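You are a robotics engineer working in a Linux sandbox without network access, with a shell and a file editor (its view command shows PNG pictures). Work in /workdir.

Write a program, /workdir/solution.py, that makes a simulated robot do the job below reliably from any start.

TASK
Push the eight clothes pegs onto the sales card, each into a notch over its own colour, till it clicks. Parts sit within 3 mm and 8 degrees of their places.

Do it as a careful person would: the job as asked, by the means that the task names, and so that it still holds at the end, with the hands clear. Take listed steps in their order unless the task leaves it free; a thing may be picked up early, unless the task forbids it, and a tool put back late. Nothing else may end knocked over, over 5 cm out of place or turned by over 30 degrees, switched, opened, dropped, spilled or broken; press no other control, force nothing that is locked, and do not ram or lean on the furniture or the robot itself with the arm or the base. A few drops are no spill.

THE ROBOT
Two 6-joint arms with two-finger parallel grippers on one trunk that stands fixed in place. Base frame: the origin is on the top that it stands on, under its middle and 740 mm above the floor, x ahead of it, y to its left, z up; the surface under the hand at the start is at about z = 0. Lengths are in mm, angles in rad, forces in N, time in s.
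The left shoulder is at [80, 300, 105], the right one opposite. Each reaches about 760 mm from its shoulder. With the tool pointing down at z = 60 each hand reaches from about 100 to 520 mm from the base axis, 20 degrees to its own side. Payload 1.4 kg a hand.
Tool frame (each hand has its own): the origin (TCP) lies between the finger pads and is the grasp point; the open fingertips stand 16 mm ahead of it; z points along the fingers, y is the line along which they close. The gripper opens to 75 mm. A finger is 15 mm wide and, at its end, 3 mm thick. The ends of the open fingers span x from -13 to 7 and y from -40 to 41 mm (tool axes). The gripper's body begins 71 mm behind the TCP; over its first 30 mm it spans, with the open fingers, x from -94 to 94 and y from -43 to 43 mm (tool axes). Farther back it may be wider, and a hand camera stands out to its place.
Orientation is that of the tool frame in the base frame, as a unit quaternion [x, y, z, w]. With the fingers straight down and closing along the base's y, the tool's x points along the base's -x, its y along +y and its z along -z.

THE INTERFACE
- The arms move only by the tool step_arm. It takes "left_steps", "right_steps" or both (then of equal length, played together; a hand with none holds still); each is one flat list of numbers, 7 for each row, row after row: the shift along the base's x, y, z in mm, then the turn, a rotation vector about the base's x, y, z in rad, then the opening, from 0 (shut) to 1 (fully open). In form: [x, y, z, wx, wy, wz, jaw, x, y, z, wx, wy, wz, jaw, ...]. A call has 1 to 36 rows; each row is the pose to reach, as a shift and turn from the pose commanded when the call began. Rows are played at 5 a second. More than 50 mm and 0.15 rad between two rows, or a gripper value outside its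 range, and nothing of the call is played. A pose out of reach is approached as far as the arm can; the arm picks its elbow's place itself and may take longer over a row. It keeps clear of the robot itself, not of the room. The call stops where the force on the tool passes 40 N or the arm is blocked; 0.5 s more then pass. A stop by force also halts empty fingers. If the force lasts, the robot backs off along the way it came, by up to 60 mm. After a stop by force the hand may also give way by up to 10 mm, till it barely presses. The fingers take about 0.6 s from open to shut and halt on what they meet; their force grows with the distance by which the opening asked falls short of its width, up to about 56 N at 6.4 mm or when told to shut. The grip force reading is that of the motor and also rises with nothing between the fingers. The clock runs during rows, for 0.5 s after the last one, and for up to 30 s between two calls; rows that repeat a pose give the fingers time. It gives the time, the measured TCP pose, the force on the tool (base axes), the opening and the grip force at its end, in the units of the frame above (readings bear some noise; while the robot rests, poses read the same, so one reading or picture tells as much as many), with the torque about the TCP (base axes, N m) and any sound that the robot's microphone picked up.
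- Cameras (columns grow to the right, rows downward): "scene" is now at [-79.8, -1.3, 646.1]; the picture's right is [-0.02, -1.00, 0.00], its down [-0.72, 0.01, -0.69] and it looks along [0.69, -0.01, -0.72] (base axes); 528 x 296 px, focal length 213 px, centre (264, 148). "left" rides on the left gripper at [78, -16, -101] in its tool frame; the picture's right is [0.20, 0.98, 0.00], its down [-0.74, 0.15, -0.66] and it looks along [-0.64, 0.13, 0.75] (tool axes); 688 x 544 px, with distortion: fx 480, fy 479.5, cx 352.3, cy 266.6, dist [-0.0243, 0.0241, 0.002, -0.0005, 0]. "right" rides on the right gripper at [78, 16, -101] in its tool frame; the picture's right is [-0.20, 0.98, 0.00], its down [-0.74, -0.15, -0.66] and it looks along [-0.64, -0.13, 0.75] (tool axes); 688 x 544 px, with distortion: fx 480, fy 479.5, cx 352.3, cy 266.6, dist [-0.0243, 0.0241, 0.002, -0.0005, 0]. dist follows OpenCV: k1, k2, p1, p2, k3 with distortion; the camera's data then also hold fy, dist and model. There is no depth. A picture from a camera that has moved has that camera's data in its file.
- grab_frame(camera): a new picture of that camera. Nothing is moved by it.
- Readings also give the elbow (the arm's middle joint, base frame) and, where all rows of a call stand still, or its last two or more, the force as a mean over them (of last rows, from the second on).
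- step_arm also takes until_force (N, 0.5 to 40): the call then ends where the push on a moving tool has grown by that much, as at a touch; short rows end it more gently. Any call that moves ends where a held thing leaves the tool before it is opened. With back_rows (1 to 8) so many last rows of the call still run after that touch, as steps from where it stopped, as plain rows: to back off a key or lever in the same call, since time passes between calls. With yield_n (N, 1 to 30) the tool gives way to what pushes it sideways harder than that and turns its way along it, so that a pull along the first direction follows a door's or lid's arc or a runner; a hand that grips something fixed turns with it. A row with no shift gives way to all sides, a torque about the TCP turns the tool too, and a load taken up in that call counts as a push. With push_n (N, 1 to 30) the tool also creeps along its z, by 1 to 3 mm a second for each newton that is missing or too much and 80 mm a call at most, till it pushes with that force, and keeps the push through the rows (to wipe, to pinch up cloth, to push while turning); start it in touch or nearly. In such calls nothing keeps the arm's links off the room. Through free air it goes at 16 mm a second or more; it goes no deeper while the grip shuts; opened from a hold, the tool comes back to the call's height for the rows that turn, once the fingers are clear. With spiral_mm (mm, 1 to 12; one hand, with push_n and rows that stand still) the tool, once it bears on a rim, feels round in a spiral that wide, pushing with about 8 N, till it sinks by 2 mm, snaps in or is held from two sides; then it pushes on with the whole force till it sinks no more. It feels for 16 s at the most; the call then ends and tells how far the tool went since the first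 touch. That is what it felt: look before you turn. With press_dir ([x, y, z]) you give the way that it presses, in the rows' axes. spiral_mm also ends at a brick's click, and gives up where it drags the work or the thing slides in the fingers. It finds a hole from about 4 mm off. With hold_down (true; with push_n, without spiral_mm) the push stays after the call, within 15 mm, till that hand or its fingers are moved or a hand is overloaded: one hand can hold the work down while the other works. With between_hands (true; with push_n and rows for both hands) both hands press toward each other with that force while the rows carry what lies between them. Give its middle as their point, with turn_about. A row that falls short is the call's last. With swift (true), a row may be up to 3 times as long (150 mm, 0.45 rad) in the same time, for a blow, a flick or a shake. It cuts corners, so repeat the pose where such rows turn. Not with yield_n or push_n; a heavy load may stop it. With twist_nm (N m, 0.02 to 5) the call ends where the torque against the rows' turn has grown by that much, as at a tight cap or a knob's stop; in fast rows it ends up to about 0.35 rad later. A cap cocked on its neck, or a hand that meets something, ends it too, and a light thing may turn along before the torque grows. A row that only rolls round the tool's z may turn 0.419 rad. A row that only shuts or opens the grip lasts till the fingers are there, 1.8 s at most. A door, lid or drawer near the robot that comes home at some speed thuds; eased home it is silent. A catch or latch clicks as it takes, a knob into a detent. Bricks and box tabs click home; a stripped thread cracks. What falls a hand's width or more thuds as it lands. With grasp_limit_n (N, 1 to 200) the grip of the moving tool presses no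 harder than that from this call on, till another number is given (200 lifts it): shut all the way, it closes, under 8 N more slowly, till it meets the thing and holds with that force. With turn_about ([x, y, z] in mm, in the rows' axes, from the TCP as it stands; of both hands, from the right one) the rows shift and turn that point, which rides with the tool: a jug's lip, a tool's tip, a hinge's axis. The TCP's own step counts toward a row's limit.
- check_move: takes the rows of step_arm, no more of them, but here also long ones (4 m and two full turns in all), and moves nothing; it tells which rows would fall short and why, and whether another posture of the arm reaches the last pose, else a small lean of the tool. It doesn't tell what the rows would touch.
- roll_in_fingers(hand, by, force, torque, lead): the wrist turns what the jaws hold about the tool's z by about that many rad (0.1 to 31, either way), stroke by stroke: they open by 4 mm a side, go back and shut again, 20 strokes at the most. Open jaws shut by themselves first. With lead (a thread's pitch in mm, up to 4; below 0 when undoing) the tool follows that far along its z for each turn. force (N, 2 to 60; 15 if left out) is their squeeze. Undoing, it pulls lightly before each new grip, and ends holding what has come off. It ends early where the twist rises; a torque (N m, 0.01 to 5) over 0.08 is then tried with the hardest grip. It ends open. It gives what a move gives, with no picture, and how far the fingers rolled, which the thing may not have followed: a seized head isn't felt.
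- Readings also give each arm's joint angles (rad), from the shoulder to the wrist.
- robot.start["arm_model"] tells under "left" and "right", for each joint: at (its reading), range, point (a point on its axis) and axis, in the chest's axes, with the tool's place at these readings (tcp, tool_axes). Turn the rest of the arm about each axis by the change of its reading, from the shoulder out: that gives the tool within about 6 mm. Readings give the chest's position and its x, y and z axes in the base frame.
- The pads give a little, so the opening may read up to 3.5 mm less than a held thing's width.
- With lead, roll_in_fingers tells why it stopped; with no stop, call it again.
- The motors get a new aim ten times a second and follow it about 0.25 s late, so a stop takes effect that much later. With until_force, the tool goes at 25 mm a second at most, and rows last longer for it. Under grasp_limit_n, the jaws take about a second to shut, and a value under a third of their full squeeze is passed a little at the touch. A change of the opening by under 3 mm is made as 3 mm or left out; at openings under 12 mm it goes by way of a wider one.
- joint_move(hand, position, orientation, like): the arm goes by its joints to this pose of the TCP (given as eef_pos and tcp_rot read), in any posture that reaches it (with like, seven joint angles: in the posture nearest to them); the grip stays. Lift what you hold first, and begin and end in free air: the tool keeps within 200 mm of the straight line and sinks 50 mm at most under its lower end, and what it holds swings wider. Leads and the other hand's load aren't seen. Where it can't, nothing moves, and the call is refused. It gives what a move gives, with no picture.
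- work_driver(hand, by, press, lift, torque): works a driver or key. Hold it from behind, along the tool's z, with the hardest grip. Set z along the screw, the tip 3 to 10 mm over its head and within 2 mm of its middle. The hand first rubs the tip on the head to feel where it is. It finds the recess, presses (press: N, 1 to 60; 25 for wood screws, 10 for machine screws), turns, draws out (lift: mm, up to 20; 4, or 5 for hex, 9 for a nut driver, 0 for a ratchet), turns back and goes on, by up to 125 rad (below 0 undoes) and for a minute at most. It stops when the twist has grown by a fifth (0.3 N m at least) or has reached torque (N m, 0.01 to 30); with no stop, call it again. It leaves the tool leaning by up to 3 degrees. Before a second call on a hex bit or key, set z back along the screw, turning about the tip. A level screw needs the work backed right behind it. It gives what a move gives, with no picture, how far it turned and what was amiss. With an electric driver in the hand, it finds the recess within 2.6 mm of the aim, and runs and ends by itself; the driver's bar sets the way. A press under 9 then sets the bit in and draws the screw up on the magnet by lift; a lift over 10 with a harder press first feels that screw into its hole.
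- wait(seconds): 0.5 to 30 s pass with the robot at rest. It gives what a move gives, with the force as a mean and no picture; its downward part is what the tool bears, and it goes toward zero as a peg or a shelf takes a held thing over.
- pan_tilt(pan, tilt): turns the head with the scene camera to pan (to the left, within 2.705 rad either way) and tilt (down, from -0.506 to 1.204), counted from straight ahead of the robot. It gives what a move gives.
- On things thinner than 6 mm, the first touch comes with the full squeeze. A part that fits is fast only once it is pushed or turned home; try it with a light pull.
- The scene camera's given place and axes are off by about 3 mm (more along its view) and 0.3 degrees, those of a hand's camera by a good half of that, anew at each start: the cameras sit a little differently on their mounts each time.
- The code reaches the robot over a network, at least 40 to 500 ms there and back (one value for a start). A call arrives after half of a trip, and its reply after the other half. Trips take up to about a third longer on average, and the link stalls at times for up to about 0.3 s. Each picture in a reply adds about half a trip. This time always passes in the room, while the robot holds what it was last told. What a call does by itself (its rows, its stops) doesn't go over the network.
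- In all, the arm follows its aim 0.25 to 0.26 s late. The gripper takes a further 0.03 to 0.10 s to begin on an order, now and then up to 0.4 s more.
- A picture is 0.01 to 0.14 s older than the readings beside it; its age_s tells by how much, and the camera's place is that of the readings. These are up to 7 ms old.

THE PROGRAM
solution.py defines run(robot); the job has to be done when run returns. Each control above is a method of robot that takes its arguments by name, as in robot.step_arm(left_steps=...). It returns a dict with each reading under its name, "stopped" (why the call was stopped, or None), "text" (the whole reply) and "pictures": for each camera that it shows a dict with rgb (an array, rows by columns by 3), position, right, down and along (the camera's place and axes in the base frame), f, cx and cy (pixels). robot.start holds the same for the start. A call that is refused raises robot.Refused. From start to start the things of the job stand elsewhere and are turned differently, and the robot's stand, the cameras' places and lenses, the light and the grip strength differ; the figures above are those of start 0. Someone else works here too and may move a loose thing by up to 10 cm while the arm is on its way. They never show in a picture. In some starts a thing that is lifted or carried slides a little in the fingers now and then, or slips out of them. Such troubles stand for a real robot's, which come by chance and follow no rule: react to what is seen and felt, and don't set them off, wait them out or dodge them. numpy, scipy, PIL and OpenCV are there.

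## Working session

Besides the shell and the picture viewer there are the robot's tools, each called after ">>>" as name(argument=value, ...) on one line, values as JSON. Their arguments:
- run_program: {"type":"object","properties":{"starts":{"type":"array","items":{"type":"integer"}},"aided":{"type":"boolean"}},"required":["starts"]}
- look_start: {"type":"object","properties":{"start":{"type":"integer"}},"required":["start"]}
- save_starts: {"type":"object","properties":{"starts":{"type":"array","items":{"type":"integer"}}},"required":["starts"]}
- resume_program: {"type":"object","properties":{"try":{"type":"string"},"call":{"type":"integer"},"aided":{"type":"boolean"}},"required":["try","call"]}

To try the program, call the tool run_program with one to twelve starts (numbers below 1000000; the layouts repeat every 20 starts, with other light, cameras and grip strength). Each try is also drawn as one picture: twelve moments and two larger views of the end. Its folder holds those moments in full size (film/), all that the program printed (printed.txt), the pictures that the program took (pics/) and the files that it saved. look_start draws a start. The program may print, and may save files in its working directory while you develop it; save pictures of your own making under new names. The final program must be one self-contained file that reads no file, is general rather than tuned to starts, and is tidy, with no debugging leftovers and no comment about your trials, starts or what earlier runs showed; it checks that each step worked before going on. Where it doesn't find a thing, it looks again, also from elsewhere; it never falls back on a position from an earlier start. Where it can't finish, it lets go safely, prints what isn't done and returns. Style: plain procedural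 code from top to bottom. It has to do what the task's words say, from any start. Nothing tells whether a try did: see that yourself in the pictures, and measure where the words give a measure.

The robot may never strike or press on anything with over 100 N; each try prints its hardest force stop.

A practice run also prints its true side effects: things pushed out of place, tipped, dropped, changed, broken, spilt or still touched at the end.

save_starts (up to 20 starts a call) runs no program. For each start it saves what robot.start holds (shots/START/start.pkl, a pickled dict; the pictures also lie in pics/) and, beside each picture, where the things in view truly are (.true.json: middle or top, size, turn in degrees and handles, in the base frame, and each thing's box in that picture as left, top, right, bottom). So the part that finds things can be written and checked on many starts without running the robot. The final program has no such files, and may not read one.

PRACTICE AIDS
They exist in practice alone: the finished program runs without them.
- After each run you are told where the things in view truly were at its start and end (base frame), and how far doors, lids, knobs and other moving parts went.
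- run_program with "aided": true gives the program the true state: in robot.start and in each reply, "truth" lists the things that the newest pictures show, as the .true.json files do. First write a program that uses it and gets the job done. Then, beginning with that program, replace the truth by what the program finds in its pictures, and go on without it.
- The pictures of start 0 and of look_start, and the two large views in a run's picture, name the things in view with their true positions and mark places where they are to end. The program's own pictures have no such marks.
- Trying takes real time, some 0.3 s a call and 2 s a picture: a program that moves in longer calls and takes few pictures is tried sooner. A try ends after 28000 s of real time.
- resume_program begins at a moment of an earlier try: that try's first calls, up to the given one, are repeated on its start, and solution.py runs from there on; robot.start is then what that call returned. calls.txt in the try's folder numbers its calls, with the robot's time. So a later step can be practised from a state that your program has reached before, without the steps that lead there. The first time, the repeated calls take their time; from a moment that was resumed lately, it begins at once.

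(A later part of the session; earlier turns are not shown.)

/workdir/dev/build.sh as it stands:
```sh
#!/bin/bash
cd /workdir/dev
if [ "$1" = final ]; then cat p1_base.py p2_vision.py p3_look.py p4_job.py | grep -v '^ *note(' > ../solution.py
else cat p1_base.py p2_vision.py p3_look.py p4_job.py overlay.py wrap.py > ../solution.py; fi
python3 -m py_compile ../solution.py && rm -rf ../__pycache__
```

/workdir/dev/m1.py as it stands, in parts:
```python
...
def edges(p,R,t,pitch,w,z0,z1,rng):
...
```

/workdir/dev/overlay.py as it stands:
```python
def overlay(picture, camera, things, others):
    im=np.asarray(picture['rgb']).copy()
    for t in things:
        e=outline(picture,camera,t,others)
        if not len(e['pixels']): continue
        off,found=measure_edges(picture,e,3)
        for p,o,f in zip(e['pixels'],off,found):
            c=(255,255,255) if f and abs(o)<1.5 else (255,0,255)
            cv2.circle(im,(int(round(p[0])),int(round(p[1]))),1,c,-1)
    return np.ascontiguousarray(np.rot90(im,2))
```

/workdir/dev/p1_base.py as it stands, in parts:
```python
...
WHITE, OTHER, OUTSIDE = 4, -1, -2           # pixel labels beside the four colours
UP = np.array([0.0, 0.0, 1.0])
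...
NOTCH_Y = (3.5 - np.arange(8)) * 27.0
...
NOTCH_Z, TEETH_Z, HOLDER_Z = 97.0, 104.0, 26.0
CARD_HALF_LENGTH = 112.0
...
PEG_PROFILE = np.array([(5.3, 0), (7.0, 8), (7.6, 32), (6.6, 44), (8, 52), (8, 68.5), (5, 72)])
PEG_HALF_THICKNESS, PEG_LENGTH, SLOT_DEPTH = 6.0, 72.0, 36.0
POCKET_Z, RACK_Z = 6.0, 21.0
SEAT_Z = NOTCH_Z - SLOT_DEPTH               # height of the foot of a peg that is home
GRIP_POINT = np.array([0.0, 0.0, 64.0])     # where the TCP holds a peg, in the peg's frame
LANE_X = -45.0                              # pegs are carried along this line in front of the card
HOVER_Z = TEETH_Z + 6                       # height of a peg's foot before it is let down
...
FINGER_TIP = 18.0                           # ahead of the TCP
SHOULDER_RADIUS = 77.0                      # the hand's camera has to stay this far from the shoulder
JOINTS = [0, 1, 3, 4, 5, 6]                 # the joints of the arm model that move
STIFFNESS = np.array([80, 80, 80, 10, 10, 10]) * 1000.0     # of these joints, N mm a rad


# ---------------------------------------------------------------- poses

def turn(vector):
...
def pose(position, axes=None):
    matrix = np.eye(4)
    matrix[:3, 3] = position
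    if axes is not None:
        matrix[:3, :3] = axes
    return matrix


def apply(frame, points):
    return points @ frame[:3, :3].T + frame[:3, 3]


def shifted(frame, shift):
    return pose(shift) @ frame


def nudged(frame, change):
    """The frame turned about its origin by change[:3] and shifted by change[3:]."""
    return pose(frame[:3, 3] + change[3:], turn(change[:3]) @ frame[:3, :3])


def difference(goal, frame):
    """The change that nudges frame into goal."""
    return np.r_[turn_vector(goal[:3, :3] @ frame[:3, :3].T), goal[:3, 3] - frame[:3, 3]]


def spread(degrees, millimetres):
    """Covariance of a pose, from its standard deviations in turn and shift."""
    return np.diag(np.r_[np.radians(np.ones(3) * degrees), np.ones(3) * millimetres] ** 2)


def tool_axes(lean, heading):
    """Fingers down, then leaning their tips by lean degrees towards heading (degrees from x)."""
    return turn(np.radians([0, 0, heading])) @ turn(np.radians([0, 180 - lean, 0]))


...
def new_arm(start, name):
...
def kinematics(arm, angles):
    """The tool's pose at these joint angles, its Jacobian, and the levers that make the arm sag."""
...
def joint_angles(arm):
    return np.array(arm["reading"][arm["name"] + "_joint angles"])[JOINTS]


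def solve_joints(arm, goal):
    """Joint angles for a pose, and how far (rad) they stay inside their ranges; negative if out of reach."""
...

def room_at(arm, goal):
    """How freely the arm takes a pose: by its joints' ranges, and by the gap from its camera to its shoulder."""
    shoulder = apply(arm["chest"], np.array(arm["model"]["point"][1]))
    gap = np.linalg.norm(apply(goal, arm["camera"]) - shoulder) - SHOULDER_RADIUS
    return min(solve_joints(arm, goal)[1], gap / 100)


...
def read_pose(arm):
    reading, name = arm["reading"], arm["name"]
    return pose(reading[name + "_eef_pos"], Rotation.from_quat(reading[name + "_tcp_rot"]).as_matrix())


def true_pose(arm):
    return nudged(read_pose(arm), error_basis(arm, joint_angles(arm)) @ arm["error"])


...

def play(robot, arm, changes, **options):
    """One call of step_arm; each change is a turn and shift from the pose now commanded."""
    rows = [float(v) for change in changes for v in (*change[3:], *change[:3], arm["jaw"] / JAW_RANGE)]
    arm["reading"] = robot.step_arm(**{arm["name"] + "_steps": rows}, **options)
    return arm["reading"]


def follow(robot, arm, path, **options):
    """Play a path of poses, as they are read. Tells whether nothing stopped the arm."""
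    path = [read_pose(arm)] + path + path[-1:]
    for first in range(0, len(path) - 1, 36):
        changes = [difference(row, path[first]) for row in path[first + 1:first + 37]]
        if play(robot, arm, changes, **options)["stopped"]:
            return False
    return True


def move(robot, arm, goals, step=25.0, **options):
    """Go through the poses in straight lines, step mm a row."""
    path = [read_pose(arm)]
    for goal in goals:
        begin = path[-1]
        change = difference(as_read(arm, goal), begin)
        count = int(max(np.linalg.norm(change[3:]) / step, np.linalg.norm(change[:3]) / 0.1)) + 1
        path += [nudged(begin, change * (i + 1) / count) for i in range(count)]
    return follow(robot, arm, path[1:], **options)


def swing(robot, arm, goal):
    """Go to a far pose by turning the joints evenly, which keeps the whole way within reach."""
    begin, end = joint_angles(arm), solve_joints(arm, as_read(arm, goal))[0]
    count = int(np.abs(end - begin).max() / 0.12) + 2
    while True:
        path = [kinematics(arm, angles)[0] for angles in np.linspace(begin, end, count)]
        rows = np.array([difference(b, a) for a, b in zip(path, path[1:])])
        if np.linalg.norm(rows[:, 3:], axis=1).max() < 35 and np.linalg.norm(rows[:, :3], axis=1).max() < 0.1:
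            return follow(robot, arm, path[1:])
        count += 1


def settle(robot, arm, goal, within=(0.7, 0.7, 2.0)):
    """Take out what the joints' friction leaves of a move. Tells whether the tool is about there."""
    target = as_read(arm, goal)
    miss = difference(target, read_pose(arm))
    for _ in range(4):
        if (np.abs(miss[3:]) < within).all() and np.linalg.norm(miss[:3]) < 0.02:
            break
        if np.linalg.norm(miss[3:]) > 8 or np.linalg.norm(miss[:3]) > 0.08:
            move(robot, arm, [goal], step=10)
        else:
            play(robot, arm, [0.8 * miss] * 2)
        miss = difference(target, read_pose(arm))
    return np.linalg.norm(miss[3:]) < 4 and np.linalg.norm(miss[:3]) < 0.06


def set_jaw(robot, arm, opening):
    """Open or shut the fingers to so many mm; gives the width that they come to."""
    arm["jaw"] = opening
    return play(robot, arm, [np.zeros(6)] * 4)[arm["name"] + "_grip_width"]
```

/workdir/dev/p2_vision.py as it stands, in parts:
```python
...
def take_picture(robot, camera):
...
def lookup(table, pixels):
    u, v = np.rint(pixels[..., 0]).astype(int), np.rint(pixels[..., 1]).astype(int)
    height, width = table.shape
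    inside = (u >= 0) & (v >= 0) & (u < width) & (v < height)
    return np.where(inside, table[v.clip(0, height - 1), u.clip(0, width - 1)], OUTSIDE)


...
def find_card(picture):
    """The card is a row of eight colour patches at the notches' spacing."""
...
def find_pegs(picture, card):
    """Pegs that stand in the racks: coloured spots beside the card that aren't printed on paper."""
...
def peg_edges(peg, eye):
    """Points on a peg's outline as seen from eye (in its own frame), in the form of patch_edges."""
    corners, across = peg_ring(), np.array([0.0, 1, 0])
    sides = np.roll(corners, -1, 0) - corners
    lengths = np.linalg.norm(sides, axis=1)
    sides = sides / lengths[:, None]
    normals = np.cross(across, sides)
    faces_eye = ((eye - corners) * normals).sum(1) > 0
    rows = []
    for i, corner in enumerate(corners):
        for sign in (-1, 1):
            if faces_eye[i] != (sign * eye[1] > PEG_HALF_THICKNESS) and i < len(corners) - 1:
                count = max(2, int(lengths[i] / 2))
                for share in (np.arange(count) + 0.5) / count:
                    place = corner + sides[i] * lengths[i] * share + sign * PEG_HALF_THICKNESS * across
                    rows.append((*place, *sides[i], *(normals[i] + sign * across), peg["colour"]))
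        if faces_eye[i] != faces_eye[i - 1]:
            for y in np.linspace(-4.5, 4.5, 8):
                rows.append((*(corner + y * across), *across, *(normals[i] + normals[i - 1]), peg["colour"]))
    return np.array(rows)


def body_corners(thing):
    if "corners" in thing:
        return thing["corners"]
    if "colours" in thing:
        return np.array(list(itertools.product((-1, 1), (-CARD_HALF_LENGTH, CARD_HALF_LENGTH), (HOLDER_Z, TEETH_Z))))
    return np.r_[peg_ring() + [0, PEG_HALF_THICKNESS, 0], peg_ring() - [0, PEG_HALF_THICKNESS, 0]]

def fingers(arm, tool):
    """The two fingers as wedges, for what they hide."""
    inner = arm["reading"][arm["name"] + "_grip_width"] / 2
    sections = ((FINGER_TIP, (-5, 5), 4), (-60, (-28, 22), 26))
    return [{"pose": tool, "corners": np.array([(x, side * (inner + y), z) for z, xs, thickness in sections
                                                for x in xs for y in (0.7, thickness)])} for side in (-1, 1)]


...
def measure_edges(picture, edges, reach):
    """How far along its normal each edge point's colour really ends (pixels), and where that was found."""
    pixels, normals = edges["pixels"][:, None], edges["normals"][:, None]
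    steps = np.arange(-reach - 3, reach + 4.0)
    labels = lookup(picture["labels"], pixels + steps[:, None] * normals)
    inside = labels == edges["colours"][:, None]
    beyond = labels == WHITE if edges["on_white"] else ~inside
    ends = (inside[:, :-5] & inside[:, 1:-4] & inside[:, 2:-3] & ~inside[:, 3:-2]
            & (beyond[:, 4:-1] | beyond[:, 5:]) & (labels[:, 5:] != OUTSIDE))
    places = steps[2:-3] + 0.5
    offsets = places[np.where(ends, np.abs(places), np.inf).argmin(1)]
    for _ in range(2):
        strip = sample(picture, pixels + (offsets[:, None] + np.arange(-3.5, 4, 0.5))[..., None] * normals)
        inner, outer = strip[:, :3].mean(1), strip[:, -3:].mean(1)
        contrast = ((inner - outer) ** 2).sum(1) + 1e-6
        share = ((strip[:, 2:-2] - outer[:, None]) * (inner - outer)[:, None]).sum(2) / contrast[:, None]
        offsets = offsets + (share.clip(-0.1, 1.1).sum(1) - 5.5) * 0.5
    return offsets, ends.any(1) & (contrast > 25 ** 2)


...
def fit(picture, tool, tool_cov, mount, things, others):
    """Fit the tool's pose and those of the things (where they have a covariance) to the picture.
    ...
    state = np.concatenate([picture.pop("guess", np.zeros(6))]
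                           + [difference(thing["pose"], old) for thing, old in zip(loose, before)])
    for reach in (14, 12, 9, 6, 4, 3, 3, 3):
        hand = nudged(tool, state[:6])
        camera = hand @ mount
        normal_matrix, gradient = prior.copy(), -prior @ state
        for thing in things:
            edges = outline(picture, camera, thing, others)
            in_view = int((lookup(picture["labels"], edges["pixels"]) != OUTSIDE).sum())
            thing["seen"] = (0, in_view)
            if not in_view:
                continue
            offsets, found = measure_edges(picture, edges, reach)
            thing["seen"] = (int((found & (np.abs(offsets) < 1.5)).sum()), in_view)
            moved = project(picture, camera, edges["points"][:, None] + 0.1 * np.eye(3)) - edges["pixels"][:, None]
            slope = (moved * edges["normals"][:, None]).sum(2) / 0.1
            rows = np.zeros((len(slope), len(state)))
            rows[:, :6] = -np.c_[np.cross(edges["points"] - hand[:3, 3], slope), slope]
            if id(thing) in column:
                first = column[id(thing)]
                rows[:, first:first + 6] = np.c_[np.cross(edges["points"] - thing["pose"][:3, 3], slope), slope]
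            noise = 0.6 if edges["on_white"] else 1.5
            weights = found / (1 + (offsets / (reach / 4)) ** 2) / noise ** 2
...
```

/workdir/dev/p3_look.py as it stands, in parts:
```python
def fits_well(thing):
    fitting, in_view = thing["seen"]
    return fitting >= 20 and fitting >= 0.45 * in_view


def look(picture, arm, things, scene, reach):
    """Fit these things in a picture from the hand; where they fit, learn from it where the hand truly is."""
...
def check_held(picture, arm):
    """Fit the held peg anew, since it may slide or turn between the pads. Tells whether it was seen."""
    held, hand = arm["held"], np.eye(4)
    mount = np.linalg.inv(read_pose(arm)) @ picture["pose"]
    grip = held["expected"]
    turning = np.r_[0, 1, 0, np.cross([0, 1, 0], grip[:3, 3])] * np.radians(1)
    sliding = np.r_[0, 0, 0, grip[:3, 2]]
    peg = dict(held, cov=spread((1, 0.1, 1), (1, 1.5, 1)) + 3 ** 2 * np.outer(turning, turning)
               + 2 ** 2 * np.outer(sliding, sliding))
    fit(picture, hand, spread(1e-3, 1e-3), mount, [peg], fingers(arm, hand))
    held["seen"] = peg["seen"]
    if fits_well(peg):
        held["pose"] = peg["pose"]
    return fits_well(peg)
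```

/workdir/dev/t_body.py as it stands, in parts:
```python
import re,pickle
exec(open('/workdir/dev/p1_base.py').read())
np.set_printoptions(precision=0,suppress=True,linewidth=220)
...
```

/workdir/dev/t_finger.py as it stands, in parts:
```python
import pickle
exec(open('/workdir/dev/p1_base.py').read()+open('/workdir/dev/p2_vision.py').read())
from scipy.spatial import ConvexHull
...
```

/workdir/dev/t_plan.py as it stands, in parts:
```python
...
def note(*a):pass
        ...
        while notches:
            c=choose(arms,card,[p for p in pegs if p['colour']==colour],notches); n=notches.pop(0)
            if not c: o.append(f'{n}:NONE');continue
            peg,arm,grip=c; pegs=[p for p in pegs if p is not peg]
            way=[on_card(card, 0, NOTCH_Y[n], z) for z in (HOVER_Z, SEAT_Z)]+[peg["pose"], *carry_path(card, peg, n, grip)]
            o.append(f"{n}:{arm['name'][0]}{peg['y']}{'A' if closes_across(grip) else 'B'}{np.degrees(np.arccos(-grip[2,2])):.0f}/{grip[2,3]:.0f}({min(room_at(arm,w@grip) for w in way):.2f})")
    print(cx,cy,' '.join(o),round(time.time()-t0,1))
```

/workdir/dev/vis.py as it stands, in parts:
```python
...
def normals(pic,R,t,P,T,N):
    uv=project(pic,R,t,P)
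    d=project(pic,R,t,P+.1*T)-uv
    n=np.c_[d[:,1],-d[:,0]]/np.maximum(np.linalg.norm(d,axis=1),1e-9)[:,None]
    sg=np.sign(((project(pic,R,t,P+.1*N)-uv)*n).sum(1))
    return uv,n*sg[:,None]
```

View /tmp/g.png

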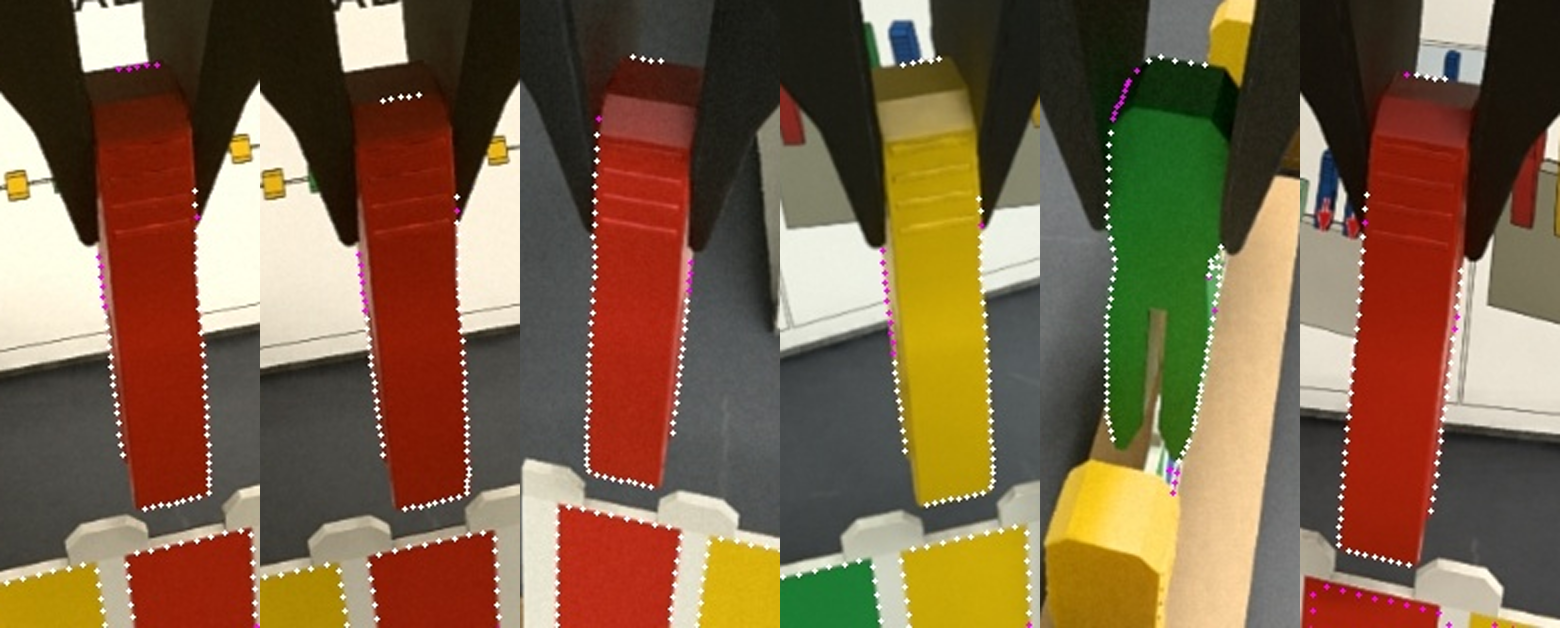

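```bash
cd /workdir; cp -r dev dev_015; python3 - <<'E'
import re
def sub(path, old, new):
    s=open(path).read(); assert s.count(old)==1,(path,old,s.count(old)); open(path,'w').write(s.replace(old,new))
p='dev/p1_base.py'
sub(p,'''# ---------------------------------------------------------------- poses
''','''class StepFailed(Exception):
    """A step of the job didn't work."""


def require(worked, trouble):
    if not worked:
        raise StepFailed(trouble)


# ---------------------------------------------------------------- poses
''')
sub(p,'''def room_at(arm, goal):
    """How freely the arm takes a pose: by its joints' ranges, and by the gap from its camera to its shoulder."""
    shoulder = apply(arm["chest"], np.array(arm["model"]["point"][1]))
    gap = np.linalg.norm(apply(goal, arm["camera"]) - shoulder) - SHOULDER_RADIUS
    return min(solve_joints(arm, goal)[1], gap / 100)
''','''def shoulder_gap(arm, path):
    """How far the hand's camera stays off the shoulder on straight lines through these poses."""
    shoulder = apply(arm["chest"], np.array(arm["model"]["point"][1]))
    cameras = np.array([apply(tool, arm["camera"]) for tool in path])
    return np.linalg.norm(np.linspace(cameras[:-1], cameras[1:], 12) - shoulder, axis=2).min() - SHOULDER_RADIUS
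''')
sub(p,'''    arm["reading"] = robot.step_arm(**{arm["name"] + "_steps": rows}, **options)
    return arm["reading"]


def follow(robot, arm, path, **options):
    """Play a path of poses, as they are read. Tells whether nothing stopped the arm."""
    path = [read_pose(arm)] + path + path[-1:]
    for first in range(0, len(path) - 1, 36):
        changes = [difference(row, path[first]) for row in path[first + 1:first + 37]]
        if play(robot, arm, changes, **options)["stopped"]:
            return False
    return True


def move(robot, arm, goals, step=25.0, **options):''','''    arm["reading"] = robot.step_arm(**{arm["name"] + "_steps": rows})
    return arm["reading"]


def follow(robot, arm, path):
    """Play a path of poses, as they are read."""
    path = [read_pose(arm)] + path + path[-1:]
    for first in range(0, len(path) - 1, 36):
        stopped = play(robot, arm, [difference(row, path[first]) for row in path[first + 1:first + 37]])["stopped"]
        require(not stopped, stopped)
    require(np.linalg.norm(difference(path[-1], read_pose(arm))[3:]) < 25, "the arm fell short")


def move(robot, arm, goals, step=25.0):''')
sub(p,'def play(robot, arm, changes, **options):','def play(robot, arm, changes):')
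sub(p,'    return follow(robot, arm, path[1:], **options)','    follow(robot, arm, path[1:])')
sub(p,'''            return follow(robot, arm, path[1:])
        count += 1
''','''            break
        count += 1
    follow(robot, arm, path[1:])
''')
sub(p,'''    """Take out what the joints' friction leaves of a move. Tells whether the tool is about there."""''','''    """Take out what the joints' friction leaves of a move."""''')
sub(p,'''    return np.linalg.norm(miss[3:]) < 4 and np.linalg.norm(miss[:3]) < 0.06''','''    require(np.linalg.norm(miss[3:]) < 5 and np.linalg.norm(miss[:3]) < 0.08, "the hand didn't get to its place")''')
sub(p,'''def set_jaw(robot, arm, opening):
    """Open or shut the fingers to so many mm; gives the width that they come to."""
    arm["jaw"] = opening
    return play(robot, arm, [np.zeros(6)] * 4)[arm["name"] + "_grip_width"]
''','''def grip_width(arm):
    return arm["reading"][arm["name"] + "_grip_width"]


def set_jaw(robot, arm, opening):
    arm["jaw"] = opening
    play(robot, arm, [np.zeros(6)] * 4)
''')
p='dev/p2_vision.py'
sub(p,'''                rows.append((*(corner + y * across), *across, *(normals[i] + normals[i - 1]), peg["colour"]))
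    return np.array(rows)
''','''                rows.append((*(corner + y * across), *across, *(normals[i] + normals[i - 1]), peg["colour"]))
    # Shadow or gloss may take the colour off the head's top, so that it ends at a nearer edge.
    if abs(eye[0]) > abs(eye[1]):
        nearer = [((x * np.sign(eye[0]), 0, z), across) for x, z in PEG_PROFILE[-2:]]
    else:
        nearer = [((0, PEG_HALF_THICKNESS * np.sign(eye[1]), PEG_LENGTH), np.array([1.0, 0, 0]))]
    for (middle, along), offset in itertools.product(nearer, np.linspace(-3.5, 3.5, 5)):
        rows.append((*(middle + offset * along), *along, *UP, peg["colour"]))
    return np.array(rows)
''')
sub(p,'''    inner = arm["reading"][arm["name"] + "_grip_width"] / 2
''','''    inner = grip_width(arm) / 2
''')
sub(p,'''    """How far along its normal each edge point's colour really ends (pixels), and where that was found."""''',
'''    """How far along its normal each edge point's colour really ends (pixels), and where that was found.

    Also gives where it could be found at all: not off the picture, nor against the same colour.
    """''')
sub(p,'''    return offsets, ends.any(1) & (contrast > 25 ** 2)
''','''    return offsets, ends.any(1) & (contrast > 25 ** 2), ~inside.all(1) & (labels != OUTSIDE).all(1)
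''')
sub(p,'''            in_view = int((lookup(picture["labels"], edges["pixels"]) != OUTSIDE).sum())
            thing["seen"] = (0, in_view)
            if not in_view:
                continue
            offsets, found = measure_edges(picture, edges, reach)
            thing["seen"] = (int((found & (np.abs(offsets) < 1.5)).sum()), in_view)
''','''            thing["seen"] = (0, 0)
            if not len(edges["points"]):
                continue
            offsets, found, in_view = measure_edges(picture, edges, reach)
            thing["seen"] = (int((found & (np.abs(offsets) < 1.5)).sum()), int(in_view.sum()))
''')
p='dev/p3_look.py'
sub(p,'fitting >= 20 and','fitting >= 16 and')
sub(p,'2 ** 2 * np.outer(sliding, sliding)','np.outer(sliding, sliding)')
sub('dev/overlay.py','off,found=measure_edges','off,found,_=measure_edges')
E
cat > dev/p4_job.py <<'E'
# ---------------------------------------------------------------- planning

def on_card(card, x, y, z):
    """The pose of an upright peg with its foot at this point of the card's frame."""
    return card["pose"] @ pose([x, y, z])


def closes_across(grip):
    """Whether the fingers close on the peg's flat sides; else they close on its front and back."""
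    return abs(grip[1, 1]) > 0.7


def clearance(grip):
    """How far the hand has to rise from this grip for its fingertips to be clear of the pegs' heads."""
    return PEG_LENGTH + 14 + FINGER_TIP - grip[2, 3]


def carry_path(card, peg, notch, grip):
    """The peg's way: out of its pocket, along behind the other pegs, and round the card's end to face its notch."""
    x, y, _ = apply(np.linalg.inv(card["pose"]), peg["pose"][:3, 3])
    z, end = POCKET_Z + clearance(grip), np.sign(y) * CARD_HALF_LENGTH
    corners = [(x + 26, y, z), (x + 26, 1.4 * end, z), (LANE_X, 1.1 * end, z + 15), (LANE_X, NOTCH_Y[notch], HOVER_Z)]
    return [shifted(peg["pose"], clearance(grip) * UP)] + [on_card(card, *corner) for corner in corners]


def best_grip(arm, card, peg, notch):
    """The grip that takes this peg to this notch most freely: (score, the tool's pose in the peg's frame).

    Each kind of grip has a cost, a lean and a heading. The hand is turned to close on
    the peg's front and back only on its own side of the card, where its camera then stays off the card.
    """
    own_side = arm["side"] * (peg["pose"][1, 3] - card["pose"][1, 3]) > 0
    headings = {0: 0, -90 * arm["side"]: 0.03} if own_side else {0: 0.04}
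    kinds = [(cost + 0.002 * abs(lean - 18), lean, heading)
             for heading, cost in headings.items() for lean in range(2, 35, 4)]
    best = (-1.0, None)
    for cost, lean, heading in sorted(kinds):
        grip = pose(GRIP_POINT, tool_axes(lean, heading))
        way = [peg["pose"], *carry_path(card, peg, notch, grip)]
        way = [place @ grip for place in way + [on_card(card, 0, NOTCH_Y[notch], z) for z in (HOVER_Z, SEAT_Z)]]
        room = min(0.16, shoulder_gap(arm, way) / 100)
        for tool in way[::-1]:
            if room > 0.02 and room - cost > best[0]:
                room = min(room, solve_joints(arm, tool)[1])
        if room > 0.02 and room - cost > best[0]:
            best = (room - cost, grip)
    return best


def choose(arms, card, pegs, notches):
    """Share the pegs of one colour out among its notches; gives peg, arm and grip for the first notch."""
    ways = {}
    for (i, peg), notch in itertools.product(enumerate(pegs), notches):
        ways[i, notch] = max(((*best_grip(arm, card, peg, notch), arm) for arm in arms), key=lambda way: way[0])
    orders = itertools.permutations(range(len(pegs)), min(len(pegs), len(notches)))
    order = max(orders, key=lambda order: sorted(ways[pair][0] for pair in zip(order, notches)), default=())
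    require(order and ways[order[0], notches[0]][1] is not None, "no peg for it is within reach")
    _, grip, arm = ways[order[0], notches[0]]
    return pegs[order[0]], arm, grip


# ---------------------------------------------------------------- the steps of the job

def park(robot, arm):
    """Swing the arm out to its side, clear of the work, the other arm and the head's view."""
    if not arm["parked"]:
        swing(robot, arm, pose([190, 470 * arm["side"], 180], tool_axes(20, 55 * arm["side"])))
        arm["parked"] = True


def survey(robot, bench):
    """Find the card and the pegs that aren't on it, turning the head elsewhere while something is missing."""
    bench["loose"] = []
    for pan, tilt in ((0, 1.0), (0, 0.8), (0.4, 1.1), (-0.4, 1.1), (0, 0.55)):
        robot.pan_tilt(pan=pan, tilt=tilt)
        picture = take_picture(robot, "scene")
        bench["card"] = bench["card"] or find_card(picture)
        for peg in find_pegs(picture, bench["card"]) if bench["card"] else []:
            if all(np.linalg.norm(peg["pose"][:3, 3] - known["pose"][:3, 3]) > 20 for known in bench["loose"]):
                bench["loose"].append(peg)
        if len(bench["loose"]) + len(bench["placed"]) >= len(NOTCH_Y):
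            break


def pick(robot, arm, bench, peg, grip):
    """Take a peg by its head, still in its pocket."""
    width = 2 * (PEG_HALF_THICKNESS if closes_across(grip) else PEG_PROFILE[:, 0].max())
    arm["jaw"] = width + 20
    swing(robot, arm, shifted(peg["pose"] @ grip, (clearance(grip) + 5) * UP))
    for height, reach in ((clearance(grip), 20), (0, 6)):
        goal = shifted(peg["pose"] @ grip, height * UP)
        move(robot, arm, [goal], step=12)
        settle(robot, arm, goal, within=(2, 2, 3))
        near = [other for other in bench["loose"] if np.linalg.norm(other["pose"][:3, 3] - peg["pose"][:3, 3]) < 140]
        seen = look(take_picture(robot, arm["name"]), arm, near, scene(bench), reach)
        require(seen and fits_well(peg), "the hand's camera doesn't show the peg")
        for other in filter(fits_well, near):
            other["cov"] = spread((0.7, 0.7, 1.5), (1.5, 1.5, 0.3))
    settle(robot, arm, peg["pose"] @ grip)
    held = np.linalg.inv(true_pose(arm)) @ peg["pose"]
    set_jaw(robot, arm, 0)
    note("gripped", grip_width(arm), difference(np.linalg.inv(held), grip))
    require(width - 3.5 < grip_width(arm) < width + 1.5, "the fingers didn't close on the peg")
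    arm["held"] = {"colour": peg["colour"], "pose": held, "expected": held}
    bench["loose"] = [other for other in bench["loose"] if other is not peg]


def scene(bench):
    return [bench["card"], *bench["loose"], *bench["placed"].values()]


def carrying(arm, place):
    """The tool's pose that puts the held peg at this place."""
    return place @ np.linalg.inv(arm["held"]["pose"])


def foot_on_card(arm, card):
    """Where the held peg's foot is, in the card's frame."""
    return (np.linalg.inv(card["pose"]) @ true_pose(arm) @ arm["held"]["pose"])[:3, 3]


def look_at_card(picture, arm, bench, reach):
    seen = look(picture, arm, [bench["card"]], scene(bench), reach)
    if seen:
        bench["card"]["cov"] = spread((0.01, 0.15, 0.01), 0.01)
    return seen


def look_with_peg(robot, arm, bench, reach):
    """Look at the held peg and at the card. Tells whether the card was seen."""
    require(grip_width(arm) > PEG_HALF_THICKNESS, "the peg slipped out of the fingers")
    picture = take_picture(robot, arm["name"])
    check_held(picture, arm)
    return look_at_card(picture, arm, bench, reach)


def line_up(robot, arm, bench, x, y):
    """Bring the held peg over its notch, by what the hand's camera shows of both."""
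    place = on_card(bench["card"], x, y, HOVER_Z)
    move(robot, arm, [carrying(arm, place)], step=8)
    for _ in range(3):
        settle(robot, arm, carrying(arm, place))
        look_with_peg(robot, arm, bench, 4)
        miss = foot_on_card(arm, bench["card"]) - [x, y, HOVER_Z]
        note("hover miss", miss)
        if np.abs(miss[:2]).max() < 1.0:
            return
    settle(robot, arm, carrying(arm, place))


def press(robot, arm, card):
    """Push the held peg straight down in steps till it clicks or is stuck, and take the load off again.

    The joints are springs, so each is told to go beyond its place by what its share of the load needs.
    Till the peg is astride the card, the load stays light. Tells whether it clicked.
    """
    begin = command = read_pose(arm)

    def push(height, load):
        nonlocal command
        angles = solve_joints(arm, shifted(begin, UP * (height - begin[2, 3])))[0]
        levers = kinematics(arm, angles)[1][5]
        change = difference(kinematics(arm, angles - load * levers / STIFFNESS)[0], command)
        command = nudged(command, change)
        count = int(max(np.linalg.norm(change[3:]) / 15, np.linalg.norm(change[:3]) / 0.05)) + 2
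        play(robot, arm, [change * min(1, (i + 1) / count) for i in range(count + 2)])
        return load + (read_pose(arm)[2, 3] - height) / (levers ** 2 / STIFFNESS).sum()

    give = (kinematics(arm, joint_angles(arm))[1][5] ** 2 / STIFFNESS).sum()      # mm a newton
    load, clicked = 0.0, False
    for _ in range(40):
        load = max(0.0, push(read_pose(arm)[2, 3] - np.clip(3 * give, 5, 9), load))
        reading, foot = arm["reading"], foot_on_card(arm, card)[2] + load * FLEX
        felt = reading.get(arm["name"] + "_mean force", reading[arm["name"] + "_force"])[2]
        clicked = any(sound in reading.get("heard", "") for sound in ("snap", "click"))
        note("push", foot_on_card(arm, card), round(load, 1), reading.get(arm["name"] + "_mean force"))
        limit = 5 if foot > NOTCH_Z - 4 else 35
        if clicked or reading["stopped"] or load > limit or felt > 35 or foot < SEAT_Z - 8:
            break
    if not reading["stopped"]:
        push(read_pose(arm)[2, 3] + load * FLEX, 0)
    note("unload", clicked, foot_on_card(arm, card), arm["reading"][arm["name"] + "_force"])
    return clicked


def put_on_card(robot, arm, bench, notch):
    """From in front of its notch, set the held peg astride the card and push it home."""
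    card, y = bench["card"], NOTCH_Y[notch]
    card["cov"] = spread((0.01, 1, 0.01), 0.01)
    require(look_with_peg(robot, arm, bench, 16), "the hand's camera doesn't show the card")
    move(robot, arm, [carrying(arm, on_card(card, -18, y, HOVER_Z))], step=10)
    look_with_peg(robot, arm, bench, 4)
    for aside in (1, 4, -2, 7, -5, 1):
        line_up(robot, arm, bench, aside, y)
        note("enter", aside)
        clicked = press(robot, arm, card)
        for along in (0, 3, -3):
            if clicked or not SEAT_Z - 4 < foot_on_card(arm, card)[2] < NOTCH_Z - 5:
                break
            look_with_peg(robot, arm, bench, 6)
            move(robot, arm, [shifted(true_pose(arm), card["pose"][:3, 1] * (y + along - foot_on_card(arm, card)[1]))], step=2)
            clicked = press(robot, arm, card)
        if clicked or SEAT_Z - 4 < foot_on_card(arm, card)[2] < NOTCH_Z - 5:
            return clicked
        move(robot, arm, [shifted(true_pose(arm), UP * (HOVER_Z + 4 - foot_on_card(arm, card)[2]))], step=6)
    raise StepFailed("the peg doesn't go onto the card")


def let_go(robot, arm, card):
    """Open just enough to pass between the neighbours, and draw the fingers up and back."""
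    head = max(foot_on_card(arm, card)[2], SEAT_Z) + PEG_LENGTH
    set_jaw(robot, arm, grip_width(arm) + 5.5)
    arm["held"] = None
    above = shifted(true_pose(arm), UP * (head + FINGER_TIP + 8 - true_pose(arm)[2, 3]))
    move(robot, arm, [above], step=6)
    arm["jaw"] = 60
    move(robot, arm, [shifted(above, card["pose"][:3, 0] * LANE_X)], step=15)


def sits_home(robot, arm, bench, notch):
    """Look whether the peg stands in its place on the card."""
    picture, card, peg = take_picture(robot, arm["name"]), bench["card"], bench["placed"][notch]
    card["cov"] = spread((0.01, 1, 0.01), 0.01)
    look_at_card(picture, arm, bench, 10)
    place = on_card(card, 0, NOTCH_Y[notch], SEAT_Z)
    peg.update(pose=place, cov=spread(1, (0.5, 1, 5)), floor=TEETH_Z)
    mount = np.linalg.inv(read_pose(arm)) @ picture["pose"]
    fit(picture, true_pose(arm), spread(1e-3, 1e-3), mount, [peg], scene(bench) + fingers(arm, true_pose(arm)))
    miss = difference(peg["pose"], place)
    note("seated", peg["seen"], np.degrees(miss[:3]), miss[3:])
    return fits_well(peg) and np.linalg.norm(miss[3:]) < 3


def fill_notch(robot, arms, bench, notch):
    card, colour = bench["card"], bench["card"]["colours"][notch]
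    notches = [n for n in range(notch, len(NOTCH_Y)) if card["colours"][n] == colour and n not in bench["placed"]]
    peg, arm, grip = choose(arms, card, [peg for peg in bench["loose"] if peg["colour"] == colour], notches)
    note("=====", notch, arm["name"], peg["pose"][:3, 3], "A" if closes_across(grip) else "B", np.degrees(np.arccos(-grip[2, 2])).round())
    for other in arms:
        if other is not arm:
            park(robot, other)
    arm["parked"] = False
    if not arm["error"].any():
        swing(robot, arm, on_card(card, LANE_X - 10, NOTCH_Y[notch], HOVER_Z) @ grip)
        require(look_at_card(take_picture(robot, arm["name"]), arm, bench, 24), "the hand's camera doesn't show the card")
    pick(robot, arm, bench, peg, grip)
    lifted, *rest = carry_path(card, peg, notch, grip)
    move(robot, arm, [carrying(arm, lifted)], step=8)
    check_held(take_picture(robot, arm["name"]), arm)
    move(robot, arm, [carrying(arm, place) for place in rest])
    clicked = put_on_card(robot, arm, bench, notch)
    bench["placed"][notch] = dict(peg, pose=on_card(card, 0, NOTCH_Y[notch], SEAT_Z))
    let_go(robot, arm, card)
    home = sits_home(robot, arm, bench, notch)
    if not (clicked and home):
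        print("notch", notch, "clicked", clicked, "home", home)


def run(robot):
    arms = [new_arm(robot.start, name) for name in ("left", "right")]
    bench = {"card": None, "loose": [], "placed": {}}
    for arm in arms:
        x, y, z = read_pose(arm)[:3, 3]
        move(robot, arm, [pose([x - 30, y, max(z, 165)], tool_axes(12, 0))])
        park(robot, arm)
    survey(robot, bench)
    note(bench["card"]["pose"][:3, 3], bench["card"]["colours"], len(bench["loose"]))
    for notch in np.argsort(bench["card"]["colours"], kind="stable"):
        try:
            fill_notch(robot, arms, bench, notch)
        except StepFailed as trouble:
            print("notch", notch, trouble)
            note("FAILED", trouble)
            return
    for arm in arms:
        park(robot, arm)
E
python3 - <<'E'
p='/workdir/dev/p1_base.py'
s=open(p).read()
s=s.replace('''     # of these joints, N mm a rad
''','''     # of these joints, N mm a rad
FLEX = 0.25                                 # the links bend by so many mm a newton, unseen by the readings
''')
open(p,'w').write(s)
p='/workdir/dev/t_plan.py'
s=open(p).read()
s=s.replace('''            c=choose(arms,card,[p for p in pegs if p['colour']==colour],notches); n=notches.pop(0)
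''','''            try: c=choose(arms,card,[p for p in pegs if p['colour']==colour],notches)
            except StepFailed: c=None
            n=notches.pop(0)
''').replace('''way=[on_card(card, 0, NOTCH_Y[n], z) for z in (HOVER_Z, SEAT_Z)]+[peg["pose"], *carry_path(card, peg, n, grip)]''','''way=[w@grip for w in [peg["pose"], *carry_path(card, peg, n, grip)]+[on_card(card, 0, NOTCH_Y[n], z) for z in (HOVER_Z, SEAT_Z)]]''').replace('''/{grip[2,3]:.0f}({min(room_at(arm,w@grip) for w in way):.2f})''','''({min(solve_joints(arm,w)[1] for w in way):.2f},{shoulder_gap(arm,way):.0f})''')
open(p,'w').write(s)
E
python3 dev/t_plan.py; dev/build.sh; df -h /workdir | tail -1
```

```text
210 -100 0:r-234B10(0.08,50) 7:l234B30(0.18,29) 1:r-276B6(0.08,55) 6:r-192B14(0.11,45) 2:l318B18(0.23,26) 5:l192B26(0.29,57) 3:r-318A14(0.11,14) 4:l276B22(0.24,22) 3.8
260 50 0:l234B18(0.19,75) 7:r-234A18(0.16,71) 1:r-192B26(0.27,74) 6:r-276A22(0.18,30) 2:l318A14(0.15,14) 5:l192A22(0.17,17) 3:l276B14(0.16,80) 4:r-318B18(0.20,88) 3.0
260 0 0:l234A18(0.19,28) 7:r-234A18(0.19,28) 1:r-276B22(0.20,82) 6:r-192A18(0.18,64) 2:l318B14(0.17,95) 5:l192A30(0.16,55) 3:l276B18(0.22,89) 4:r-318B14(0.17,95) 2.6
260 -50 0:l234A18(0.16,71) 7:r-234B18(0.19,74) 1:r-192B18(0.23,74) 6:r-276B14(0.16,79) 2:l192A26(0.18,104) 5:l318B22(0.21,89) 3:l276A30(0.16,23) 4:r-318A14(0.14,13) 2.9
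260 -100 0:r-234B14(0.16,79) 7:l234B34(0.23,73) 1:r-192B18(0.19,75) 6:r-276A14(0.15,17) 2:l318B18(0.16,73) 5:r192A18(0.19,135) 3:l276B22(0.22,70) 4:r-318A18(0.19,34) 3.1
310 0 0:l234A18(0.23,61) 7:r-234A18(0.23,61) 1:r-192A34(0.19,76) 6:r-276A18(0.21,40) 2:l318A18(0.19,34) 5:l192A26(0.15,81) 3:l276A22(0.20,34) 4:r-318A22(0.20,26) 2.5
310 -50 0:l234A18(0.19,95) 7:r-234A18(0.25,38) 1:r-192A26(0.20,46) 6:r-276A18(0.24,34) 2:l318A22(0.16,38) 5:l192B26(0.22,123) 3:l276A26(0.16,56) 4:r-318A18(0.21,44) 2.9
310 -100 0:l234A22(0.17,133) 7:r-234A18(0.26,34) 1:r-192A18(0.18,36) 6:r-276A18(0.26,48) 2:l318A30(0.16,58) 5:r192A22(0.21,152) 3:l276B26(0.23,118) 4:r-318A18(0.24,73) 3.0
310 -150 0:l234A30(0.17,173) 7:r-234A18(0.26,51) 1:r-192A18(0.22,36) 6:r-276A18(0.26,51) 2:l318B30(0.30,118) 5:r192A18(0.26,122) 3:l276B30(0.18,125) 4:r-318A18(0.26,51) 2.9
/dev/vda        252G  1.9G   80G   3% /
```

```bash
cd /workdir; sed -i 's|shoulder_gap(arm, way) / 100|shoulder_gap(arm, way) / 200|' dev/p4_job.py; python3 dev/t_plan.py; dev/build.sh
```

```text
210 -100 0:r-234B10(0.08,50) 7:l234B30(0.18,29) 1:r-276B6(0.08,55) 6:r-192B14(0.11,45) 2:l318B18(0.23,26) 5:l192B26(0.29,57) 3:r-318A10(0.09,22) 4:l276B22(0.24,22) 4.2
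260 50 0:l234B18(0.19,75) 7:r-234A18(0.16,71) 1:r-276B26(0.27,73) 6:r-192A22(0.18,107) 2:l192A14(0.15,28) 5:l318B14(0.13,80) 3:l276B14(0.16,80) 4:r-318B18(0.20,88) 3.2
260 0 0:l234A14(0.15,34) 7:r-234A14(0.15,34) 1:r-276B22(0.20,82) 6:r-192A18(0.18,64) 2:l318B14(0.17,95) 5:l192A30(0.16,55) 3:l276B18(0.22,89) 4:r-318B14(0.17,95) 2.6
260 -50 0:l234A18(0.16,71) 7:r-234B18(0.19,74) 1:r-192B18(0.23,74) 6:r-276B14(0.16,79) 2:l192A26(0.18,104) 5:l318B22(0.21,89) 3:l276B18(0.20,75) 4:r-318B14(0.13,79) 3.0
260 -100 0:r-234B14(0.16,79) 7:l234B34(0.23,73) 1:r-192B18(0.19,75) 6:r-276A10(0.12,24) 2:l318B18(0.16,73) 5:r192A18(0.19,135) 3:l276B22(0.22,70) 4:r-318A18(0.19,34) 3.3
310 0 0:l234A18(0.23,61) 7:r-234A18(0.23,61) 1:r-192A34(0.19,76) 6:r-276A18(0.21,40) 2:l318A18(0.19,34) 5:l192A26(0.15,81) 3:l276A22(0.20,34) 4:r-318A18(0.14,33) 2.4
310 -50 0:l234A18(0.19,95) 7:r-234A18(0.25,38) 1:r-192A26(0.20,46) 6:r-276A18(0.24,34) 2:l318A22(0.16,38) 5:l192B26(0.22,123) 3:l276A26(0.16,56) 4:r-318A18(0.21,44) 2.9
310 -100 0:l234A22(0.17,133) 7:r-234A18(0.26,34) 1:r-192A18(0.18,36) 6:r-276A18(0.26,48) 2:l318A30(0.16,58) 5:r192A22(0.21,152) 3:l276B26(0.23,118) 4:r-318A18(0.24,73) 3.0
310 -150 0:l234A30(0.17,173) 7:r-234A18(0.26,51) 1:r-192A18(0.22,36) 6:r-276A18(0.26,51) 2:l318B30(0.30,118) 5:r192A18(0.26,122) 3:l276B30(0.18,125) 4:r-318A18(0.26,51) 2.9
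```

```bash
cd /workdir; cat > dev/summ.py <<'E'
import sys,re,glob
for d in sys.argv[1:]:
    print('##',d)
    cur=None; out=[]
    for l in open(d+'/notes.txt'):
        n=l[1:l.index(']')]; b=l[l.index(']')+2:].strip()
        if b.startswith('====='):
            w=b.split(); cur=[f"[{n}] {w[1]}{w[2][0]} {w[-2]}{float(w[-1]):.0f}"]; out.append(cur); pushes=[]; last=''
        elif cur is None: continue
        elif b.startswith('look'):
            m=re.search(r'held centre \[(.*?)\] true \[(.*?)\] tilt (\d+)',b)
            if m:
                e=[float(v) for v in m[1].split()]; t=[float(v) for v in m[2].split()]
                last='e(%.1f,%.1f,%.1f)t%s'%(*[a-c for a,c in zip(e,t)],m[3])
            if ' False ' in b[:18]: cur.append('nolook'+re.search(r'\[\((.*?)\)',b)[1].replace(', ','/'))
        elif b.startswith('held False'): cur.append('noheld'+re.search(r'\((.*?)\)',b)[1].replace(', ','/'))
        elif b.startswith('enter'): cur.append(f"{last} x={b.split()[1]}"); pushes=[]
        elif b.startswith('push'): pushes.append(b)
        elif b.startswith('unload'):
            m=re.match(r'push \[(.*?)\] (\S+) (.*)',pushes[-1]); f=m[3].strip('[]').split(',')[-1]
            u=re.match(r'unload (\w+) \[(.*?)\]',b)
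            cur.append(f"{'CLICK' if u[1]=='True' else 'no'} n{len(pushes)} L{m[2]}/{f.strip()} ({','.join(u[2].split())})"); pushes=[]
        elif b.startswith('seated'):
            m=re.match(r'seated \((.*?)\) \[(.*?)\] \[(.*?)\]',b); cur.append(f"seat{m[1].replace(', ','/')}({','.join(m[3].split())})")
        elif 'STOPPED' in b and "['heard: snap']" not in b: cur.append('!'+b[:230])
        elif b.startswith(('FAILED','*')): cur.append(b[:200])
    for c in out: print(' '.join(c))
E
```

```text
(no output)
```

>>> run_program(starts=[0,2,10,16], aided=true)

```text
start 0: the program ran to its end; ended at 471 s after 318 calls; force stops 1, the hardest at 49 N; side effects: none; picture: runs/016_start0/film.png
truly, at the start (base frame, mm): clothes peg middle [240.0, 234.0, 42.0], turned -90.0 degrees; clothes peg middle [240.0, -192.0, 42.0], turned -90.0 degrees; clothes peg middle [240.0, 318.0, 42.0], turned -90.0 degrees; clothes peg middle [240.0, -318.0, 42.0], turned -90.0 degrees; clothes peg middle [240.0, 276.0, 42.0], turned -90.0 degrees; clothes peg middle [240.0, 192.0, 42.0], turned -90.0 degrees; clothes peg middle [240.0, -276.0, 42.0], turned -90.0 degrees; clothes peg middle [240.0, -234.0, 42.0], turned -90.0 degrees; leaflet middle [538.0, -126.0, 133.0], turned -82.0 degrees; sales card carton middle [630.0, -520.0, 70.0], turned -93.0 degrees; sales card middle [260.0, 0.0, 55.0], turned -90.0 degrees
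truly, at the end (base frame, mm): clothes peg middle [260.0, 95.0, 97.0], turned -90.0 degrees; clothes peg middle [260.0, -68.0, 98.0], turned -89.0 degrees; clothes peg middle [260.0, 41.0, 97.0], turned -90.0 degrees; clothes peg middle [260.0, -14.0, 97.0], turned -89.0 degrees; clothes peg middle [260.0, 14.0, 97.0], turned -90.0 degrees; clothes peg middle [260.0, -40.0, 97.0], turned -92.0 degrees; clothes peg middle [260.0, 67.0, 97.0], turned -91.0 degrees; clothes peg middle [260.0, -95.0, 97.0], turned -90.0 degrees

start 2: the program ran to its end; ended at 458 s after 320 calls; force stops 1, the hardest at 42 N; side effects: none; picture: runs/016_start2/film.png
truly, at the start (base frame, mm): clothes peg middle [190.0, 134.0, 42.0], turned -90.0 degrees; clothes peg middle [190.0, -292.0, 42.0], turned -90.0 degrees; clothes peg middle [190.0, 218.0, 42.0], turned -90.0 degrees; clothes peg middle [190.0, 176.0, 42.0], turned -90.0 degrees; clothes peg middle [190.0, 92.0, 42.0], turned -90.0 degrees; clothes peg middle [190.0, -334.0, 42.0], turned -90.0 degrees; leaflet middle [403.0, -240.0, 133.0], turned -81.0 degrees; sales card middle [210.0, -100.0, 55.0], turned -90.0 degrees; sales card carton middle [580.0, -620.0, 70.0], turned -93.0 degrees
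truly, at the end (base frame, mm): clothes peg middle [210.0, -195.0, 97.0], turned -90.0 degrees; clothes peg middle [210.0, -33.0, 98.0], turned -90.0 degrees; clothes peg middle [210.0, -59.0, 97.0], turned -90.0 degrees; clothes peg middle [210.0, -114.0, 97.0], turned -89.0 degrees; clothes peg middle [210.0, -86.0, 97.0], turned -90.0 degrees; clothes peg middle [210.0, -140.0, 97.0], turned -90.0 degrees; clothes peg middle [210.0, -168.0, 97.0], turned -90.0 degrees; clothes peg middle [210.0, -5.0, 97.0], turned -90.0 degrees; leaflet middle [414.0, -242.0, 133.0], turned -85.0 degrees; sales card middle [210.0, -100.0, 55.0], turned -90.0 degrees; sales card carton middle [580.0, -620.0, 70.0], turned -93.0 degrees

start 10: the program ran to its end; ended at 699 s after 509 calls; force stops 3, the hardest at 44 N; side effects: none; picture: runs/016_start10/film.png
truly, at the start (base frame, mm): clothes peg middle [290.0, 84.0, 42.0], turned -90.0 degrees; clothes peg middle [290.0, -342.0, 42.0], turned -90.0 degrees; clothes peg middle [290.0, 168.0, 42.0], turned -90.0 degrees; clothes peg middle [290.0, 126.0, 42.0], turned -90.0 degrees; clothes peg middle [290.0, 42.0, 42.0], turned -90.0 degrees; clothes peg middle [290.0, -384.0, 42.0], turned -90.0 degrees; sales card middle [310.0, -150.0, 55.0], turned -90.0 degrees; leaflet middle [588.0, -141.0, 133.0], turned -82.0 degrees
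truly, at the end (base frame, mm): clothes peg middle [311.0, -50.0, 104.0], turned -91.0 degrees; clothes peg middle [311.0, -212.0, 99.0], turned -90.0 degrees; clothes peg middle [311.0, -115.0, 109.0], turned -90.0 degrees; clothes peg middle [311.0, -158.0, 101.0], turned -89.0 degrees; clothes peg middle [311.0, -131.0, 102.0], turned -90.0 degrees; clothes peg middle [311.0, -185.0, 100.0], turned -90.0 degrees; clothes peg middle [311.0, -77.0, 103.0], turned -88.0 degrees; clothes peg middle [311.0, -239.0, 98.0], turned -90.0 degrees; sales card middle [311.0, -143.0, 59.0], turned -90.0 degrees
notch 2 clicked False home False

start 16: the program ran to its end; ended at 421 s after 308 calls; force stops 0; side effects: none; picture: runs/016_start16/film.png
truly, at the start (base frame, mm): clothes peg middle [240.0, 284.0, 42.0], turned -90.0 degrees; clothes peg middle [240.0, -142.0, 42.0], turned -90.0 degrees; clothes peg middle [240.0, 368.0, 42.0], turned -90.0 degrees; clothes peg middle [240.0, -268.0, 42.0], turned -90.0 degrees; clothes peg middle [240.0, 326.0, 42.0], turned -90.0 degrees; clothes peg middle [240.0, 242.0, 42.0], turned -90.0 degrees; clothes peg middle [240.0, -226.0, 42.0], turned -90.0 degrees; clothes peg middle [240.0, -184.0, 42.0], turned -90.0 degrees; leaflet middle [514.0, 58.0, 133.0], turned -91.0 degrees; sales card middle [260.0, 50.0, 55.0], turned -90.0 degrees; sales card carton middle [630.0, -470.0, 70.0], turned -93.0 degrees
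truly, at the end (base frame, mm): clothes peg middle [261.0, 145.0, 97.0], turned -90.0 degrees; clothes peg middle [261.0, -18.0, 97.0], turned -90.0 degrees; clothes peg middle [261.0, 90.0, 97.0], turned -91.0 degrees; clothes peg middle [261.0, 36.0, 97.0], turned -90.0 degrees; clothes peg middle [261.0, 64.0, 97.0], turned -91.0 degrees; clothes peg middle [261.0, 9.0, 97.0], turned -90.0 degrees; clothes peg middle [261.0, 118.0, 97.0], turned -89.0 degrees; clothes peg middle [261.0, -45.0, 98.0], turned -90.0 degrees; sales card middle [261.0, 50.0, 55.0], turned -90.0 degrees
```

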